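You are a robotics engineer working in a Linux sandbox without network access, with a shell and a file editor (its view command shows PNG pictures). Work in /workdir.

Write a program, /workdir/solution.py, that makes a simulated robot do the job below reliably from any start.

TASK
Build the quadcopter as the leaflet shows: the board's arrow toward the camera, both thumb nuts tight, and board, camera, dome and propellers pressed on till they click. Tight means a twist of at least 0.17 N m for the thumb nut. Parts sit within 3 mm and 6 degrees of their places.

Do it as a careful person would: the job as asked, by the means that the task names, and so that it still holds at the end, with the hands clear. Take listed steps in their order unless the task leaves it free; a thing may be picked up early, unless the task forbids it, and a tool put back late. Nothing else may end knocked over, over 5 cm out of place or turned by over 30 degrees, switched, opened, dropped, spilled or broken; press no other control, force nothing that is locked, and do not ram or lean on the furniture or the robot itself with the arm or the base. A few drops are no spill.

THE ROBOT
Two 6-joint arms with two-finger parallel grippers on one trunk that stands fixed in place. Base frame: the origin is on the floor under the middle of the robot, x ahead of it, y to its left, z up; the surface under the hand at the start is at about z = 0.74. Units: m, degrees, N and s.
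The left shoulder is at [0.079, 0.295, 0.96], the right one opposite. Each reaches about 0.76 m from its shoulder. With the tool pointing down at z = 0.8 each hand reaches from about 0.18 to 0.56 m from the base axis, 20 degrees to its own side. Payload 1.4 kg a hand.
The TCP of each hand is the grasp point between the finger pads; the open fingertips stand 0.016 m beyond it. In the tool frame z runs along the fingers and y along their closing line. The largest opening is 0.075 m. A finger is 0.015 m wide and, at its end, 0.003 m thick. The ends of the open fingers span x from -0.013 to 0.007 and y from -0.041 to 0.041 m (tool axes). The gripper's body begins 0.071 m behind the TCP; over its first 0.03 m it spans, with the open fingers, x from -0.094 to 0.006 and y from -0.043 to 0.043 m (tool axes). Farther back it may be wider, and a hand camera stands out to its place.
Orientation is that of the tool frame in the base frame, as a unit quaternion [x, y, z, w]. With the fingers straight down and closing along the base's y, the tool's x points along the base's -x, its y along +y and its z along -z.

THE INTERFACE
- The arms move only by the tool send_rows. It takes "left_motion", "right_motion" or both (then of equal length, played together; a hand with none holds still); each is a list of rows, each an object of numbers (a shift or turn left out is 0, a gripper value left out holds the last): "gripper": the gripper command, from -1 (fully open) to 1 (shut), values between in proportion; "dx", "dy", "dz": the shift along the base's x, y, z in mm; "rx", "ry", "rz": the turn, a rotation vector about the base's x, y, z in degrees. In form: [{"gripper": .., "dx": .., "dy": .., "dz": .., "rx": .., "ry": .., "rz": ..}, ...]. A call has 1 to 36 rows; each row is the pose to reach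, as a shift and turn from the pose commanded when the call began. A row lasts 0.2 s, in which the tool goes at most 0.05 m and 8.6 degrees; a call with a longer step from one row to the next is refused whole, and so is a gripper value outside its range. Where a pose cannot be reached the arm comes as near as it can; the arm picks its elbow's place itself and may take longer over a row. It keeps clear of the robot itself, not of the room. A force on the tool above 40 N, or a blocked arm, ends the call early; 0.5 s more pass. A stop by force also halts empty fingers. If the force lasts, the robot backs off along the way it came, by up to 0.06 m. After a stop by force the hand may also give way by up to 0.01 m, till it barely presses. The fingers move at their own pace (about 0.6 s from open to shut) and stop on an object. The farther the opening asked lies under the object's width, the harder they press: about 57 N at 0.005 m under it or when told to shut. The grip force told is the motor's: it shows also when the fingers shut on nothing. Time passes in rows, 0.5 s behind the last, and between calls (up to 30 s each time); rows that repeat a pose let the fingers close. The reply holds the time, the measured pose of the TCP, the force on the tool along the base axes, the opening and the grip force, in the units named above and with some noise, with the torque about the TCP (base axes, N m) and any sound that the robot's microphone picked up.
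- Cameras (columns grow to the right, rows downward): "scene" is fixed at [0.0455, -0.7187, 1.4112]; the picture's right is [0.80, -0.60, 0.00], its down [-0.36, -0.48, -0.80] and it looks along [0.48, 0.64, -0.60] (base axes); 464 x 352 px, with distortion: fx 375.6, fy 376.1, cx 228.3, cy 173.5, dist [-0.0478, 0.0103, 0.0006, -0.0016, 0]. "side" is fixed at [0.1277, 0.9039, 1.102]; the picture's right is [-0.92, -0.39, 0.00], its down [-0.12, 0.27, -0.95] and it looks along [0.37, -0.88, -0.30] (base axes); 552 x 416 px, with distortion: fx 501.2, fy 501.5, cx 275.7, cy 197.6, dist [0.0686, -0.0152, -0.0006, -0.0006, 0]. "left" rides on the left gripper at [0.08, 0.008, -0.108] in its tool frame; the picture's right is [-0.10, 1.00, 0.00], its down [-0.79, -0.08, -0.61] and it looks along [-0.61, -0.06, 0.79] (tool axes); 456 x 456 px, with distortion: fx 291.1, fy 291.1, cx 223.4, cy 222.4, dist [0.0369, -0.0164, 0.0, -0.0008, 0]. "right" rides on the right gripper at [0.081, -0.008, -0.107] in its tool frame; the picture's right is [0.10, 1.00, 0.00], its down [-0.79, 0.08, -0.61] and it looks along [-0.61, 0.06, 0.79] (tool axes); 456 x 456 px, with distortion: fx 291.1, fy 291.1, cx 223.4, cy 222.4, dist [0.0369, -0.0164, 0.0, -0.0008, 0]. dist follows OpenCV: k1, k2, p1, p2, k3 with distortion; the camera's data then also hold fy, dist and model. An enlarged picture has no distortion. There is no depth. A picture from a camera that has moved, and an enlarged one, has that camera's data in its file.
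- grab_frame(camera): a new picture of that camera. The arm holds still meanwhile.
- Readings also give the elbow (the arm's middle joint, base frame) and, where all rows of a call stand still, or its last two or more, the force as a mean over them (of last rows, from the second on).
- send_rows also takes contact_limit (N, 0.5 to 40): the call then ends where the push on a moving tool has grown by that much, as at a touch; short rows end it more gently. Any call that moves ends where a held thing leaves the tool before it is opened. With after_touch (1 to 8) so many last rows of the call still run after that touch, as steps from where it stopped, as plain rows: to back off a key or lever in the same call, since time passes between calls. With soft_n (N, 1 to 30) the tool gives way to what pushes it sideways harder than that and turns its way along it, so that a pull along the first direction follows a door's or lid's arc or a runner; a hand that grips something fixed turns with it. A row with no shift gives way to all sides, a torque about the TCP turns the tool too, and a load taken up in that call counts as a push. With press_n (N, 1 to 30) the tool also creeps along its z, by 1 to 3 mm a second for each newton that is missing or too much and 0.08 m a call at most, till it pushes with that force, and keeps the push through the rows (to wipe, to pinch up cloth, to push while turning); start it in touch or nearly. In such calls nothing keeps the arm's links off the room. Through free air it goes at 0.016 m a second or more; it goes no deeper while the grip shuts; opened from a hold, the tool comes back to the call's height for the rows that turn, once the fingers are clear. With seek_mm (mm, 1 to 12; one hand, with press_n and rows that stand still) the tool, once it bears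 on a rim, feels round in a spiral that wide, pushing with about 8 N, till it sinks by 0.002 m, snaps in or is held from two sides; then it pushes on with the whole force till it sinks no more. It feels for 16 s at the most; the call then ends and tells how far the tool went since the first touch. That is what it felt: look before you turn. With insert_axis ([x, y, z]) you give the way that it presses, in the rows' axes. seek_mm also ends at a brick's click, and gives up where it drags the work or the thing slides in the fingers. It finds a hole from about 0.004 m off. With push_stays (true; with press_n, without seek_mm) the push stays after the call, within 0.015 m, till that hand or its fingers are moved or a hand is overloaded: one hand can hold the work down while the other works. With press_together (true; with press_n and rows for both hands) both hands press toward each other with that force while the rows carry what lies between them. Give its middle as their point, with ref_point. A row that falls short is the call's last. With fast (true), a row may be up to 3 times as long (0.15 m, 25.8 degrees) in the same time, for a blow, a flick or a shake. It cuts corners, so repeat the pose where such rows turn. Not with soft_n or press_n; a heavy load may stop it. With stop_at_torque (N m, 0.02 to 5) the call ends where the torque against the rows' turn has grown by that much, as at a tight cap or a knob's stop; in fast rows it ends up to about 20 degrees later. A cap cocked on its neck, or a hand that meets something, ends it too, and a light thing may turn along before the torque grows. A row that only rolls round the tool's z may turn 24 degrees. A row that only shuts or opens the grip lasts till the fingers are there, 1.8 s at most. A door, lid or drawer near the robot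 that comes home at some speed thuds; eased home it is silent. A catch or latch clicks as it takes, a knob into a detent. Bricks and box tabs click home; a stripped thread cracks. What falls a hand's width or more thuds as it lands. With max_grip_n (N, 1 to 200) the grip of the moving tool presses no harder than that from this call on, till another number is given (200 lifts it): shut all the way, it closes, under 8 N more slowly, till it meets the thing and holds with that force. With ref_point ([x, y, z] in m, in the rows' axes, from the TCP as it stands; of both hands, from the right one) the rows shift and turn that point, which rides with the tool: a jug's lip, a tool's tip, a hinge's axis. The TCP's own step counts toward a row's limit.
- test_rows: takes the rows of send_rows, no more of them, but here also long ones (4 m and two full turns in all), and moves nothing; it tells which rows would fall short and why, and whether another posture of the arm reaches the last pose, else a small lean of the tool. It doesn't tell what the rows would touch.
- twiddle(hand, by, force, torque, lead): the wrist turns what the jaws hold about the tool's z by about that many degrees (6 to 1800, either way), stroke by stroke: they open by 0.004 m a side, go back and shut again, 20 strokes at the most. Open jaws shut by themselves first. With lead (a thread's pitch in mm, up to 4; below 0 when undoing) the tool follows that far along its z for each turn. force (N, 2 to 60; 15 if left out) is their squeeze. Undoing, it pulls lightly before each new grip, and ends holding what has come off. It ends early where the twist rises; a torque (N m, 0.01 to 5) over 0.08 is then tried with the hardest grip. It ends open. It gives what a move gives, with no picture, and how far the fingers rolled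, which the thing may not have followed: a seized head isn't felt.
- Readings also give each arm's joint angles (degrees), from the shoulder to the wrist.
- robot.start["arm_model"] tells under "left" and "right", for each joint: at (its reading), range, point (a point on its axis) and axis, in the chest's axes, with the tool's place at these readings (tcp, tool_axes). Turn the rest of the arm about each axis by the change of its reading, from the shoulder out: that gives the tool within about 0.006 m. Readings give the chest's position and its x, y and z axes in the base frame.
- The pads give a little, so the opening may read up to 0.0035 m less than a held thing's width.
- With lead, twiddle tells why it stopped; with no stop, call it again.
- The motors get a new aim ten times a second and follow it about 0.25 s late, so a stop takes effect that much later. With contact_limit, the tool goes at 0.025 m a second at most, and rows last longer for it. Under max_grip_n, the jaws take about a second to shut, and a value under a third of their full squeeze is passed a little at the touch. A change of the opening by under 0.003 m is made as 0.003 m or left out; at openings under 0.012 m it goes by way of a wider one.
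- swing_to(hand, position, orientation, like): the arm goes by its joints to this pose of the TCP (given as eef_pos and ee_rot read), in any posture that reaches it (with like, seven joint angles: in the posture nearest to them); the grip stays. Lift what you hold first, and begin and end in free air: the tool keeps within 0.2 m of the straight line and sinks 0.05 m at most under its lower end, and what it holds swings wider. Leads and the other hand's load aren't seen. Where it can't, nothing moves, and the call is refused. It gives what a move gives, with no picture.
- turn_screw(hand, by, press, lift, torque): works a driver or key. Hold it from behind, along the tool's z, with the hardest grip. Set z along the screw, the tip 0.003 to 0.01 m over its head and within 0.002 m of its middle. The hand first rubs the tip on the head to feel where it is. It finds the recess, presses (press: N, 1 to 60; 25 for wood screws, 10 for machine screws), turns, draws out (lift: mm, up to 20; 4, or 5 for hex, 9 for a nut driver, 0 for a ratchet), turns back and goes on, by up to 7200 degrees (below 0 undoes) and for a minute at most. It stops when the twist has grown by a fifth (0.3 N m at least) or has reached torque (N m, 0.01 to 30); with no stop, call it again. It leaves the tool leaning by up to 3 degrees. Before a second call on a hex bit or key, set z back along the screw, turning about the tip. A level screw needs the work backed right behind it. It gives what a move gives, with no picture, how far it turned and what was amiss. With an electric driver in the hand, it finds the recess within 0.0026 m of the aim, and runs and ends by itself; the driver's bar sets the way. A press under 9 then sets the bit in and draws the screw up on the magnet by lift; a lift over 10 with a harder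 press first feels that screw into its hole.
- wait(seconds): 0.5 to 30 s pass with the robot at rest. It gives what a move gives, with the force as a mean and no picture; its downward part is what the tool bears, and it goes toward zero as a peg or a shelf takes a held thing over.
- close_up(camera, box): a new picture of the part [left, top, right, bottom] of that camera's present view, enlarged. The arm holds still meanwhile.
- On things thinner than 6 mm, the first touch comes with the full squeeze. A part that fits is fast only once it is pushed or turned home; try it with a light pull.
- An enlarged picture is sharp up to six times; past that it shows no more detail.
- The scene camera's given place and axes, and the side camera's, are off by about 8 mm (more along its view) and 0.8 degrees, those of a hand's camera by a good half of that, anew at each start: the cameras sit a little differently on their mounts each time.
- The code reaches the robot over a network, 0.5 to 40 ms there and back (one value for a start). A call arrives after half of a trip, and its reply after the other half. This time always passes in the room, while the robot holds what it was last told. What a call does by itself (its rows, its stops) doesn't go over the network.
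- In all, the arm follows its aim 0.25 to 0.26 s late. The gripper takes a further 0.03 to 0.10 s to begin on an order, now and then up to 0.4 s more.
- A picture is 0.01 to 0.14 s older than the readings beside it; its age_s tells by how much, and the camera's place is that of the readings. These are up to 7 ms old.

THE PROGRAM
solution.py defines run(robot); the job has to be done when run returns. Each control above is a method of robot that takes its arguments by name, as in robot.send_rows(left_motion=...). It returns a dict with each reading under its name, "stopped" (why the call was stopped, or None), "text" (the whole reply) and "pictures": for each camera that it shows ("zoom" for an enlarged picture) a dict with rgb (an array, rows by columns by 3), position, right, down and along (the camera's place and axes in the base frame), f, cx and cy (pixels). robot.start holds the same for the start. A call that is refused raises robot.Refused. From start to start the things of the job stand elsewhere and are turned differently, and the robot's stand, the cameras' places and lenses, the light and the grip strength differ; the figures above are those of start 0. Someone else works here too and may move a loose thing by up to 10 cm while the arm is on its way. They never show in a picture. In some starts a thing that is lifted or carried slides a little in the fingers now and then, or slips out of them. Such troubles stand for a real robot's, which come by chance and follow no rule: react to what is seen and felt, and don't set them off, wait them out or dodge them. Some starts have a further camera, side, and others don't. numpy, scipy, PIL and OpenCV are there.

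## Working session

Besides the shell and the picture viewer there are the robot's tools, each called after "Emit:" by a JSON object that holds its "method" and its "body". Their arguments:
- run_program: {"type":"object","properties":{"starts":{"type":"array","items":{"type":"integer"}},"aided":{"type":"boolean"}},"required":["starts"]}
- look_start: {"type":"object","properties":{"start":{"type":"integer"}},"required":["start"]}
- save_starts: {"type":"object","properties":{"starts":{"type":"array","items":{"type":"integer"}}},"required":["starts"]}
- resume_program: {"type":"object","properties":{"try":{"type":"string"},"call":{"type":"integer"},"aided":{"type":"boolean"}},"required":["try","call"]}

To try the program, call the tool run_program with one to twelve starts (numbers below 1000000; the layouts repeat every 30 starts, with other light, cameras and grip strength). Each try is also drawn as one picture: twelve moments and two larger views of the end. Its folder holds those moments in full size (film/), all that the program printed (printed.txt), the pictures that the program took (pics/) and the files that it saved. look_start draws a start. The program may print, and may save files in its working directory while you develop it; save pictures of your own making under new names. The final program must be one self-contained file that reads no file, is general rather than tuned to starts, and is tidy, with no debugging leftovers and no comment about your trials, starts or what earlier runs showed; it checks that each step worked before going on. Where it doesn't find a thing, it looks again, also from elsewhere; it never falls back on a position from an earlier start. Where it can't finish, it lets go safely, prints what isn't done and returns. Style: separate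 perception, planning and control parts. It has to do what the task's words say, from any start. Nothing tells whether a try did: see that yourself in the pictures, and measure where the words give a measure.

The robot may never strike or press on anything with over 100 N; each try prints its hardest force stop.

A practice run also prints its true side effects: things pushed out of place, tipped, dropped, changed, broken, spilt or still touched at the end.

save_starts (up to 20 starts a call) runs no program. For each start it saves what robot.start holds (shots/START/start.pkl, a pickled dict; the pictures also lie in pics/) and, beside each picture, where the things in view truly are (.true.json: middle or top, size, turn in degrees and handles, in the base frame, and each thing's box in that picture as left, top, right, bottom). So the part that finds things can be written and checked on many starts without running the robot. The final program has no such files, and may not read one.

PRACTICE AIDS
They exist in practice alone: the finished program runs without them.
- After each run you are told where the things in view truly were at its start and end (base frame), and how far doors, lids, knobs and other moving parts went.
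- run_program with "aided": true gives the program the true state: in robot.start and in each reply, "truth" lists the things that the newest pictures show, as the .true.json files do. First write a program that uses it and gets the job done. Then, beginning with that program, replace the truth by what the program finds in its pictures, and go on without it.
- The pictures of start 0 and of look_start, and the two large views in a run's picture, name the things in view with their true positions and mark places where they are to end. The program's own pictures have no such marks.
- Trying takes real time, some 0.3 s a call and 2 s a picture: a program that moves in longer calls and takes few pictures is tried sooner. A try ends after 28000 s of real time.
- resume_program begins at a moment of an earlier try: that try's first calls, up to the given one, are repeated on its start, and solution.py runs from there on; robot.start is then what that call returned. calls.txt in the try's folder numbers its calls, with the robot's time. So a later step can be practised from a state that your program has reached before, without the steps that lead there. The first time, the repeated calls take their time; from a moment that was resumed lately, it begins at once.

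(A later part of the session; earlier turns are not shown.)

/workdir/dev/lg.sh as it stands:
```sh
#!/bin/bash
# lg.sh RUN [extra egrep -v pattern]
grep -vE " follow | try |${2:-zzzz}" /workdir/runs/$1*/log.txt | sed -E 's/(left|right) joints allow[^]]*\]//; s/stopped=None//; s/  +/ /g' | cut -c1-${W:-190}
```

Emit:
{"method": "resume_program", "body": {"try": "014_start0", "call": 103}}

```text
start 0: the program crashed; ended at 120 s after 19 calls; force stops 0; side effects: qd camera on the floor; picture: runs/015_start0/film.png
truly, at the start (base frame, m): quadcopter hub middle [0.515, 0.034, 0.773], turned 179.0 degrees; motor arm middle [0.477, -0.193, 0.765], turned -165.0 degrees; rotor guard middle [0.454, -0.354, 0.754], turned 132.0 degrees; motor arm middle [0.459, 0.146, 0.765], turned -178.0 degrees; rotor guard middle [0.621, 0.267, 0.754], turned 89.0 degrees; motor arm middle [0.481, 0.264, 0.765], turned 92.0 degrees; rotor guard middle [0.596, 0.393, 0.754], turned -78.0 degrees; motor arm middle [0.634, -0.167, 0.765], turned -113.0 degrees; rotor guard middle [0.678, -0.345, 0.754], turned -71.0 degrees; top plate middle [0.49, -0.1, 0.748], turned 0.0 degrees; flight battery middle [0.295, 0.305, 0.755], turned 24.0 degrees; kit propeller middle [0.295, -0.302, 0.748], turned -96.0 degrees; kit propeller middle [0.364, 0.382, 0.748], turned 175.0 degrees; kit propeller middle [0.442, 0.426, 0.748], turned 1.0 degrees; kit propeller middle [0.374, 0.022, 0.748], turned 3.0 degrees; control board middle [0.372, 0.31, 0.745], turned 150.0 degrees
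truly, at the end (base frame, m): quadcopter hub middle [0.357, 0.002, 0.773], turned -91.0 degrees; motor arm middle [0.477, -0.193, 0.765], turned -165.0 degrees; rotor guard middle [0.454, -0.354, 0.754], turned 132.0 degrees; motor arm middle [0.459, 0.146, 0.765], turned -178.0 degrees; rotor guard middle [0.621, 0.267, 0.754], turned 89.0 degrees; motor arm middle [0.481, 0.264, 0.765], turned 92.0 degrees; rotor guard middle [0.596, 0.393, 0.754], turned -78.0 degrees; motor arm middle [0.634, -0.167, 0.765], turned -113.0 degrees; rotor guard middle [0.678, -0.345, 0.754], turned -71.0 degrees; top plate middle [0.49, -0.1, 0.748], turned 0.0 degrees; flight battery middle [0.295, 0.305, 0.755], turned 24.0 degrees; kit propeller middle [0.295, -0.302, 0.748], turned -96.0 degrees; kit propeller middle [0.364, 0.382, 0.748], turned 175.0 degrees; kit propeller middle [0.442, 0.426, 0.748], turned 1.0 degrees; kit propeller middle [0.367, -0.237, 0.748], turned -30.0 degrees; control board middle [0.372, 0.31, 0.745], turned 150.0 degrees
Traceback (most recent call last):
  File "solution.py", line 1643, in run
    seat=place(0,0,DECK*MM); part=sc.those(kind='board')[0]; m=get(b,part,[sc.hub.T@seat])
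                                                               ~~~^^^^^^^^^^^^^^^^^^^^^^^^
  File "solution.py", line 1635, in get
    if m is None: b.carry_out(P.aside(part,goals,steep)); m=P.direct(part,goals,steep)
                  ~~~~~~~~~~~^^^^^^^^^^^^^^^^^^^^^^^^^^^
  File "solution.py", line 1552, in carry_out
    log('MOVE', move.part, move.hand.name, move.cost, 'tilt', 180 - tilt_of(move.tool), move.part.T[:2, 3] * 100, move.goal[:2, 3] * 100, yaw_of(move.goal))
                ^^^^^^^^^
AttributeError: 'NoneType' object has no attribute 'part'
```

```bash
cd /workdir && dev/lg.sh 015 "rows (left|right) [0-9]+ \{\} stopped=None  (left|right) joints allow[^]]*\] F"
```

```text
104 102s PROBE [-0.05 -0.05 5.92 -0.04 0.28 0.18] [0.3, -1.18, 1.19]
105 103s PROBE [ 0.09 0.43 5.29 -0.04 0.17 0.3 ] [-0.24, -0.27, 2.46]
106 104s PROBE [ 0.29 0.24 5.19 -0.04 0.17 0.3 ] [-0.11, -0.02, 2.14]
107 106s PROBE [ 0.39 0.24 5.08 -0.04 0.17 0.3 ] [-0.65, 0.41, 3.33]
108 107s PROBE [ 0.39 0.24 4.98 -0.04 0.17 0.3 ] [-0.89, 0.66, 4.2]
109 108s PROBE [ 0.43 0.34 4.87 -0.04 0.06 0.19] [-0.05, -0.48, 4.99]
110 109s PROBE [ 0.43 0.34 4.77 -0.04 0.06 0.19] [0.08, -0.41, 5.79]
111 110s PROBE [ 0.13 0.43 4.47 -0.04 0.06 0.19] [0.21, -0.56, 6.35]
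112 111s PROBE [ 0.33 0.14 4.37 -0.04 0.05 0.19] [0.04, 0.21, 6.52]
113 112s PROBE [ 0.33 0.19 4.17 -0.15 0.05 0.19] [0.14, 0.38, 8.31]
114 114s PROBE [ 0.33 0.19 4.07 -0.15 0.05 0.19] [-0.12, 0.89, 8.45]
115 115s PROBE [ 0.38 0.09 4.04 -0.15 -0.06 0.19] [-0.49, 0.93, 8.99]
116 116s PROBE [ 0.48 0.09 3.94 -0.15 -0.06 0.19] [-0.5, 1.03, 9.38]
117 117s PROBE [ 0.37 -0.21 3.64 -0.15 -0.06 0.19] [-0.51, 0.88, 10.48]
118 117s held red camera 0.78 134.40 [ 0. -0.88 -0.03 -0.16 0.13 -0.11] free 0.78 [-0.02 -0.91 0.03 -0.2 0.14 0.15]
118 117s SEEN [ 0.04 0.39 4.7 -0.3 -0.09 0.07]
120 119s rows left 2 {} heard=thud, thud F [-0.1, -0.1, -1.2] M [-0.02, -0.02, -0.02] w 0.03
122 119s misfit red camera 0.12 187.40 [-0.43 -0.44 2.29 -1.4 3.18 -1.22]
122 119s SNAP camera
```

```bash
cd /workdir; ls; wc -l src/* dev/*.py
```

```text
dev
pics
runs
shots
solution.py
src
start0
v
   108 src/a_geom.py
   172 src/b_solid.py
   120 src/c_parts.py
   178 src/d_fit.py
   124 src/e_kin.py
   102 src/f_belief.py
   284 src/g_scene.py
   218 src/h_plan.py
   117 src/i_hand.py
   134 src/j_job.py
    63 dev/ba.py
    28 dev/base.py
    18 dev/camsz.py
    43 dev/ex1.py
    22 dev/ex2.py
     2 dev/ex3.py
    73 dev/fing.py
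    27 dev/fr.py
    44 dev/hooks.py
    21 dev/kinerr.py
    33 dev/kinerr2.py
    33 dev/lay.py
    24 dev/lay2.py
    26 dev/lib.py
    16 dev/ov.py
    19 dev/ov2.py
    94 dev/pm.py
    17 dev/rect.py
    16 dev/rep.py
     5 dev/scene5.py
     5 dev/setp.py
     9 dev/showlog.py
    19 dev/t1.py
    16 dev/t2.py
    13 dev/t3.py
    25 dev/t4.py
    49 dev/t5.py
    21 dev/t6.py
     7 dev/t7.py
    14 dev/t8.py
    12 dev/tile.py
     5 dev/x1.py
     7 dev/x2.py
    19 dev/x_survey.py
    17 dev/xl.py
  2419 total
```

```bash
cd /workdir; cat src/a_geom.py src/b_solid.py src/c_parts.py
```

```text
"""Builds the kit quadcopter as its leaflet shows.

Perception: every part has a solid model whose edges are fitted to the hand cameras' pictures.
Planning:   chooses where to build, which hand and grip to use, and where to set things aside.
Control:    closes the loop on the readings and on the fitted poses, and checks every step.
"""
import copy
import functools
import itertools
import math

import cv2
import numpy as np
from scipy.spatial.transform import Rotation

# ======================================================================================
# Geometry
# ======================================================================================

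MM = 1e-3
DEG = math.pi / 180


def pose(rotation=None, position=(0, 0, 0)):
    T = np.eye(4)
    if rotation is not None:
        T[:3, :3] = rotation
    T[:3, 3] = position
    return T


def inv(T):
    return pose(T[:3, :3].T, -T[:3, :3].T @ T[:3, 3])


def apply(T, points):
    return np.asarray(points, float) @ T[:3, :3].T + T[:3, 3]


def turn(vector):
    return cv2.Rodrigues(np.asarray(vector, float))[0]


def turn_of(R):
    return Rotation.from_matrix(R).as_rotvec()


def rx(degrees):
    return turn([degrees * DEG, 0, 0])


def ry(degrees):
    return turn([0, degrees * DEG, 0])


def rz(degrees):
    return turn([0, 0, degrees * DEG])


def place(x=0.0, y=0.0, z=0.0, yaw=0.0):
    return pose(rz(yaw), (x, y, z))


def yaw_of(T):
    return math.degrees(math.atan2(T[1, 0] - T[0, 1], T[0, 0] + T[1, 1]))


def tilt_of(T):
    return math.degrees(math.acos(np.clip(T[2, 2], -1, 1)))


def wrap(degrees, period=360.0):
    return (degrees + period / 2) % period - period / 2


def twist(step):
    """The pose that a shift and a rotation vector make."""
    return pose(turn(step[3:]), step[:3])


def twist_of(T):
    return np.r_[T[:3, 3], turn_of(T[:3, :3])]


def skew(v):
    return np.array([[0, -v[2], v[1]], [v[2], 0, -v[0]], [-v[1], v[0], 0]])


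def adjoint(T):
    """Carries a small twist from the frame T into the frame that T is given in."""
    R = T[:3, :3]
    return np.block([[R, skew(T[:3, 3]) @ R], [np.zeros((3, 3)), R]])


def spread(shift_mm, turn_deg):
    """Covariance of a twist from its standard deviations (one for all axes, or three)."""
    return np.diag(np.r_[np.ones(3) * shift_mm * MM, np.ones(3) * turn_deg * DEG] ** 2)


def unit(v):
    v = np.asarray(v, float)
    return v / (np.linalg.norm(v, axis=-1, keepdims=True) + 1e-12)


def length(v):
    return float(np.linalg.norm(v))


# ======================================================================================
# Perception: solid models
# ======================================================================================

# Colours as a share of the table top's red, green and blue.
COLOURS = {
    'table': (0.95, 0.95, 0.95), 'white': (1.0, 1.01, 1.1), 'steel': (0.7, 0.72, 0.8), 'grey': (0.37, 0.4, 0.47),
    'black': (0.17, 0.17, 0.2), 'gripper': (0.25, 0.25, 0.28), 'hole': (0.3, 0.2, 0.22), 'red': (0.8, 0.22, 0.27),
    'orange': (1.05, 0.52, 0.23), 'yellow': (0.95, 0.75, 0.2), 'brass': (0.6, 0.45, 0.15), 'green': (0.18, 0.45, 0.23),
    'teal': (0.2, 0.58, 0.72), 'blue': (0.2, 0.4, 0.87), 'purple': (0.5, 0.3, 0.87),
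}
# Brightness and two amplified colour differences.
TO_FEATURE = np.array([[1 / 3, 1 / 3, 1 / 3], [1.2, -1.2, 0], [0.6, 0.6, -1.2]], np.float32)


class Solid:
    """A convex body, given as stacked rings of corners in mm, each counter-clockwise.

    Its edges are 'all' to be seen, only those 'round' its axis, only its 'outline', only its 'top' ring, or 'none'.
    """

    def __init__(self, rings, colour, edges='all'):
        self.rings = np.asarray(rings, float)
        self.colour, self.edges = colour, edges

    def moved(self, T):
        return Solid(apply(T, self.rings * MM) / MM, self.colour, self.edges)

    def turned(self, yaw):
        return self.moved(place(yaw=yaw))


def prism(outline, z0, z1, colour, edges='all'):
    return Solid([[(x, y, z) for x, y in outline] for z in (z0, z1)], colour, edges)


def rectangle(x0, x1, y0, y1):
    return [(x0, y0), (x1, y0), (x1, y1), (x0, y1)]


def cut_rectangle(a, b, cut):
    return [(-a + cut, -b), (a - cut, -b), (a, -b + cut), (a, b - cut), (a - cut, b), (-a + cut, b), (-a, b - cut),
            (-a, -b + cut)]


def circle(x, y, radius, corners=20, phase=0.0):
    angles = phase * DEG + np.arange(corners) * 2 * math.pi / corners
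    return np.c_[x + radius * np.cos(angles), y + radius * np.sin(angles)]


def box(x0, x1, y0, y1, z0, z1, colour, edges='all'):
    return prism(rectangle(x0, x1, y0, y1), z0, z1, colour, edges)


def lathe(x, y, profile, colour, corners=20, edges='round'):
    return Solid([np.c_[circle(x, y, r, corners), np.full(corners, z)] for r, z in profile], colour, edges)


def patch(outline, z, colour):
    return prism(outline, z - 0.05, z + 0.05, colour, 'top')


def bow(x, inner, outer, start, end, z0, z1, colour, pieces):
    """A ring, or a piece of one, as a row of convex wedges."""
    a = np.linspace(start, end, pieces + 1) * DEG
    ends = [[(x + r * math.cos(t), r * math.sin(t)) for r in (inner, outer)] for t in a]
    return [prism([p[0], p[1], q[1], q[0]], z0, z1, colour) for p, q in zip(ends, ends[1:])]


class Model:
    """Solids joined into one rigid body, with its faces and edges in flat arrays (m)."""

    def __init__(self, solids):
        corners, normals, offsets, edges = [], [], [], []
        self.first_corner, self.first_face = [0], [0]
        for solid in solids:
            rings = solid.rings * MM
            normal, anchor = self._faces(rings)
            rows = self._edges(rings.shape[0], rings.shape[1], solid.edges)
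            edges.append(rows + np.array([self.first_corner[-1]] * 2 + [self.first_face[-1]] * 2 + [0]))
            corners.append(rings.reshape(-1, 3))
            normals.append(normal)
            offsets.append(np.sum(normal * anchor, axis=1))
            self.first_corner.append(self.first_corner[-1] + len(corners[-1]))
            self.first_face.append(self.first_face[-1] + len(normal))
        self.corners, self.normals = np.vstack(corners), np.vstack(normals)
        self.offsets, self.edges = np.concatenate(offsets), np.vstack(edges)
        self.first_corner, self.first_face = np.array(self.first_corner), np.array(self.first_face)
        self.features = np.array([COLOURS[s.colour] for s in solids]) @ TO_FEATURE.T
        bend = np.sum(self.normals[self.edges[:, 2]] * self.normals[self.edges[:, 3]], axis=1)
        self.crease = (self.edges[:, 4] > 0) & (bend < 0.9)

    def joined(self, pieces):
        """This model with others fixed to it, given as (model, pose) pairs."""
        whole = copy.copy(self)
        for model, T in pieces:
            normals, corners, faces = model.normals @ T[:3, :3].T, len(whole.corners), len(whole.normals)
            added = {'corners': apply(T, model.corners), 'normals': normals, 'offsets': model.offsets + normals @ T[:3, 3],
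                     'edges': model.edges + np.array([corners, corners, faces, faces, 0]), 'crease': model.crease,
                     'first_corner': model.first_corner[1:] + corners, 'first_face': model.first_face[1:] + faces,
                     'features': model.features}
            for name, values in added.items():
                setattr(whole, name, np.concatenate([getattr(whole, name), values]))
        return whole

    def hulls(self, points):
        """Splits an array with a row for each corner into one for each solid."""
        return np.split(points, self.first_corner[1:-1])

    @staticmethod
    def _faces(rings):
        after = np.roll(rings, -1, axis=1)
        sides = np.cross(after[1:] - rings[:-1], rings[1:] - after[:-1]).reshape(-1, 3)
        middles = ((rings[:-1] + rings[1:] + after[:-1] + after[1:]) / 4).reshape(-1, 3)
        bottom, top = (np.cross(rings[k] - rings[k, 0], after[k] - rings[k, 0]).sum(axis=0) for k in (0, -1))
        normals = np.vstack([sides, -bottom, top])
        return (normals / np.linalg.norm(normals, axis=1, keepdims=True),
                np.vstack([middles, rings[0].mean(axis=0), rings[-1].mean(axis=0)]))

    @staticmethod
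    def _edges(levels, n, kind):
        """Rows of: two corners, the two faces that meet there, and whether that may show as a crease."""
        rows, bottom = [], (levels - 1) * n
        for k in {'none': [], 'top': [levels - 1]}.get(kind, range(levels)):
            for i in range(n):
                below = bottom if k == 0 else (k - 1) * n + i
                above = bottom + 1 if k == levels - 1 else k * n + i
                rows.append((k * n + i, k * n + (i + 1) % n, below, above, kind != 'outline'))
                if k < levels - 1:
                    rows.append((k * n + i, (k + 1) * n + i, k * n + (i - 1) % n, k * n + i, kind == 'all'))
        return np.array(rows, int).reshape(-1, 5)

    def cast(self, T, rays):
        """Depth, solid and normal of what rays (x, y at depth 1) meet; T is the model's pose in the camera."""
        depth, solid, normal = np.full(len(rays), np.inf), np.full(len(rays), -1), np.zeros((len(rays), 3))
        seen = apply(T, self.corners)
        flat = seen[:, :2] / np.maximum(seen[:, 2:], 0.005)
        low, high = np.minimum.reduceat(flat, self.first_corner[:-1]), np.maximum.reduceat(flat, self.first_corner[:-1])
        x, y = rays[:, :1], rays[:, 1:]
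        ray, body = np.nonzero((x >= low[:, 0]) & (x <= high[:, 0]) & (y >= low[:, 1]) & (y <= high[:, 1]))
        if not len(ray):
            return depth, solid, normal
        normals = self.normals @ T[:3, :3].T
        offsets = self.offsets + normals @ T[:3, 3]
        counts = np.diff(self.first_face)[body]
        starts = np.cumsum(counts) - counts
        face = np.arange(counts.sum()) + np.repeat(self.first_face[body] - starts, counts)
        which = np.repeat(ray, counts)
        slope = normals[face, 0] * rays[which, 0] + normals[face, 1] * rays[which, 1] + normals[face, 2] + 1e-15
        t = offsets[face] / slope
        entering = np.where(slope < 0, t, -np.inf)
        enter = np.maximum.reduceat(entering, starts)
        leave = np.minimum.reduceat(np.where(slope > 0, t, np.inf), starts)
        through = np.maximum.reduceat(np.where(entering == np.repeat(enter, counts), face, -1), starts)
        hits = np.nonzero((enter < leave) & (enter > 0))[0]
        hits = hits[np.argsort(-enter[hits])]
        depth[ray[hits]], solid[ray[hits]], normal[ray[hits]] = enter[hits], body[hits], normals[through[hits]]
        return depth, solid, normal


def cast_all(bodies, rays):
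    """Depth, body, colour features and normal of what each ray meets first among (model, pose) pairs."""
    depth, body, normal = np.full(len(rays), 9.0), np.full(len(rays), -1), np.zeros((len(rays), 3))
    feature = np.tile(TO_FEATURE @ COLOURS['table'], (len(rays), 1))
    for index, (model, T) in enumerate(bodies):
        d, solid, n = model.cast(T, rays)
        nearer = d < depth
        depth[nearer], body[nearer], normal[nearer] = d[nearer], index, n[nearer]
        feature[nearer] = model.features[solid[nearer]]
    return depth, body, feature, normal


# ======================================================================================
# Perception: the kit and the gripper (mm; each part stands on z = 0)
# ======================================================================================

DECK, BEAM, PLATE, MOTOR, MAST = 10.0, 23.5, 27.5, 43.0, 60.0
STUD, REACH, MAST_AT, SOCKET_AT = 52.0, 118.0, 58.0, -56.3
ARM_COLOURS = {45: 'white', 135: 'white', 225: 'red', 315: 'red'}
PROP_COLOURS = {45: 'blue', 135: 'orange', 225: 'blue', 315: 'orange'}


def bevelled(a, b, z0, z1, cut, colour, edges):
    rings = ((cut, z0), (0, z0 + cut), (0, z1 - cut), (cut, z1))
    return Solid([[(x, y, z) for x, y in cut_rectangle(a - d, b - d, 0.02 if d else cut)] for d, z in rings],
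                 colour, edges)


def pin(x, y, radius, z0, z1, colour):
    return lathe(x, y, [(radius, z0), (radius, z1 - 1.5), (radius - 1, z1)], colour, 12, 'outline')


def tab(x0, x1, y0, y1):
    rings = ((0, DECK), (0, DECK + 3.2), (0.7, DECK + 3.9))
    return Solid([[(x, y, z) for x, y in rectangle(x0 + d, x1 - d, y0 + d, y1 - d)] for d, z in rings],
                 'black', 'outline')


def hub_solids(colour):
    solids = [prism(cut_rectangle(68, 68, 39.8), 5, DECK, colour), prism(circle(0, 0, 55, 8), 0, 5, 'black', 'none'),
              tab(-7.5, 7.5, -47.1, -45), patch([(-7.1, -27), (0, -40.2), (7.1, -27)], DECK, 'yellow'),
              lathe(0, MAST_AT, [(5.9, DECK), (5.9, MAST - 0.8), (5.1, MAST)], 'black', 16, 'outline'),
              pin(0, MAST_AT, 3, MAST, 67, 'steel')]
    for yaw, mark in ARM_COLOURS.items():
        seat = [patch(rectangle(33, 66, -8, 8), DECK, mark), pin(39, 0, 2.45, DECK, 21, 'steel'),
                pin(59, 0, 2.45, DECK, 21, 'steel')]
        solids += [solid.turned(yaw) for solid in seat] + [tab(19, 21.2, -7.5, 7.5).turned(yaw - 45)]
    for side in (-1, 1):
        solids += [lathe(side * STUD, 0, [(5.35, DECK), (5.35, BEAM)], 'brass', 6, 'all'),
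                   pin(side * STUD, 0, 2.9, BEAM, 41.8, 'steel'),
                   patch(rectangle(side * 15 - 2.5, side * 15 + 2.5, -15, 15), DECK, 'yellow'),
                   tab(side * 13.25 - 1, side * 13.25 + 1, -65.8, -47.2)]
    return solids


def arm_solids(colour):
    return [lathe(0, 0, [(20.35, 0), (20.35, BEAM)], colour, 24), box(-86, -15, -8, 8, DECK, BEAM, colour),
            box(-45.7, -15, -7.7, 7.7, 0, DECK, colour), pin(-28, 0, 1.95, BEAM, 31.8, colour),
            box(-51, -36, -2.8, 2.8, BEAM, 24.4, 'black', 'outline'), patch(rectangle(-51, -36, -0.8, 0.8), 24.4, 'yellow'),
            lathe(0, 0, [(13.9, BEAM), (13.9, 36.8)], 'black', 24),
            lathe(0, 0, [(13.95, 36.8), (13.95, 40.3), (12.1, MOTOR)], 'steel', 24), pin(0, 0, 2.5, MOTOR, 51, 'steel'),
            *[patch(circle(x, 0, 3, 16), BEAM, 'hole') for x in (-79, -59)],
            *[patch(circle(x, y, 2.26, 6), MOTOR, 'orange') for x, y in circle(0, 0, 8.8, 6)]]


def guard_solids(colour):
    solids = (bow(0, 14.95, 19.6, 0, 360, 0, 11.9, colour, 20) + bow(-28, 2.6, 6.6, 0, 360, 0, 4.8, colour, 12)
              + bow(0, 56.1, 59.1, -70, 70, 21, 28, colour, 14) + [box(-23, -19, -3, 3, 0, 4.8, colour, 'outline')])
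    for yaw in (-62, 0, 62):
        solids += [box(18.6, 58.9, -1.9, 1.9, 0, 3.4, colour).turned(yaw),
                   box(56.4, 58.9, -1.9, 1.9, 3.4, 21, colour).turned(yaw)]
    return solids


def plate_solids(colour):
    half = [box(42, 62, -11.9, 11.9, 0, 3.9, colour), patch(circle(STUD, 0, 3.7, 16), 3.9, 'steel'),
            box(19.4, 22.1, -40.8, 40.8, 4, 16.3, colour), box(-19.4, 19.4, 38.4, 40.8, 4, 16.3, colour)]
    return [prism(cut_rectangle(42, 44, 14), 0, 4, colour)] + half + [solid.turned(180) for solid in half]


def battery_solids(colour):
    return [bevelled(18.35, 37, 0, 30, 2.2, colour, 'outline'), patch(rectangle(-15.6, 15.6, -7.1, 7.1), 30, 'white')]


def board_solids(colour):
    rail = Solid([[(x, y, z) for x, y in rectangle(12.4, 17.9 - d, d - 17.9, 17.9 - d)]
                  for d, z in ((2, 0), (0, 3), (0, 8))], 'black')
    return [box(-18, 18, -18, 18, 8, 10.6, colour), box(-4.6, 4.6, -4.6, 4.6, 10.6, 12, 'black'),
            prism([(-7, -7), (0, -17), (7, -7)], 10.6, 12.3, 'yellow'),
            rail, rail.turned(180)]


def camera_solids(colour):
    lens = lathe(0, 0, [(7.05, 9), (7.05, 19.4), (6.4, 20)], 'black', 16).moved(pose(rx(90), (0, 0, 13 * MM)))
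    return [bevelled(11, 9, 0, 24, 2, colour, 'all'), lens]


def nut_solids(colour):
    return [lathe(0, 0, [(7.45, 0), (7.45, 9)], colour), lathe(0, 0, [(12.3, 9), (12.3, 21)], colour, 24),
            patch(circle(0, 0, 4.5, 16), 21, 'black')]


def dome_solids(colour):
    return [lathe(0, 0, [(17.05, 0), (17.05, 12), (12.05, 16)], colour, 24)]


def prop_solids(colour):
    rings = [[(8.8 * math.sin(u) * math.cos(v), 1.1 * math.sin(u) * math.sin(v), 25.8 - 23.8 * math.cos(u))
              for v in np.arange(8) * math.pi / 4] for u in np.linspace(0.12, math.pi - 0.12, 9)]
    pitch = -18.8 if colour == 'blue' else 18.8
    blade = Solid(rings, colour, 'outline').moved(pose(rx(pitch) @ ry(90) @ rz(90), (0, 0, 4.9 * MM)))
    return [lathe(0, 0, [(7.5, 0), (7.5, 14), (4.5, 16)], colour), blade, blade.turned(180)]


def gripper_solids(opening):
    """The fingers at an opening (m) and the body behind them, in the tool frame."""
    half, solids = opening / MM / 2, []
    # Height, front edge, back edge, inner face and outer face of a finger.
    levels = [(-54, 8.9, -86, 3.8, 22.5), (-44.5, 6.9, -60.9, 3.25, 21.3), (-26.7, 7.1, -42.8, 1.95, 13.45),
              (-8.9, 6.5, -24.5, 0.25, 7), (15, 6.8, -5.4, -0.05, 2.85), (16, 5.1, -3.3, 0.65, 1.6)]
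    for side in (1, -1):
        rings = [[(x, y, z) for x, y in rectangle(back, front, *sorted((side * (half + inner), side * (half + outer))))]
                 for z, front, back, inner, outer in levels]
        solids += [Solid(rings[k:k + 2], 'gripper', 'outline') for k in range(len(rings) - 1)]
        solids.append(box(-94, 7, *sorted((side * (half + 3), side * (half + 23))), -62, -54, 'gripper', 'none'))
    return solids + [box(-40, 7, half - 35, half + 22, -64, -56, 'gripper', 'none'),
                     box(-94, 7, -43, 43, -101, -63, 'gripper', 'none')]


@functools.lru_cache(maxsize=8)
def gripper_model(opening):
    return Model(gripper_solids(opening))
```

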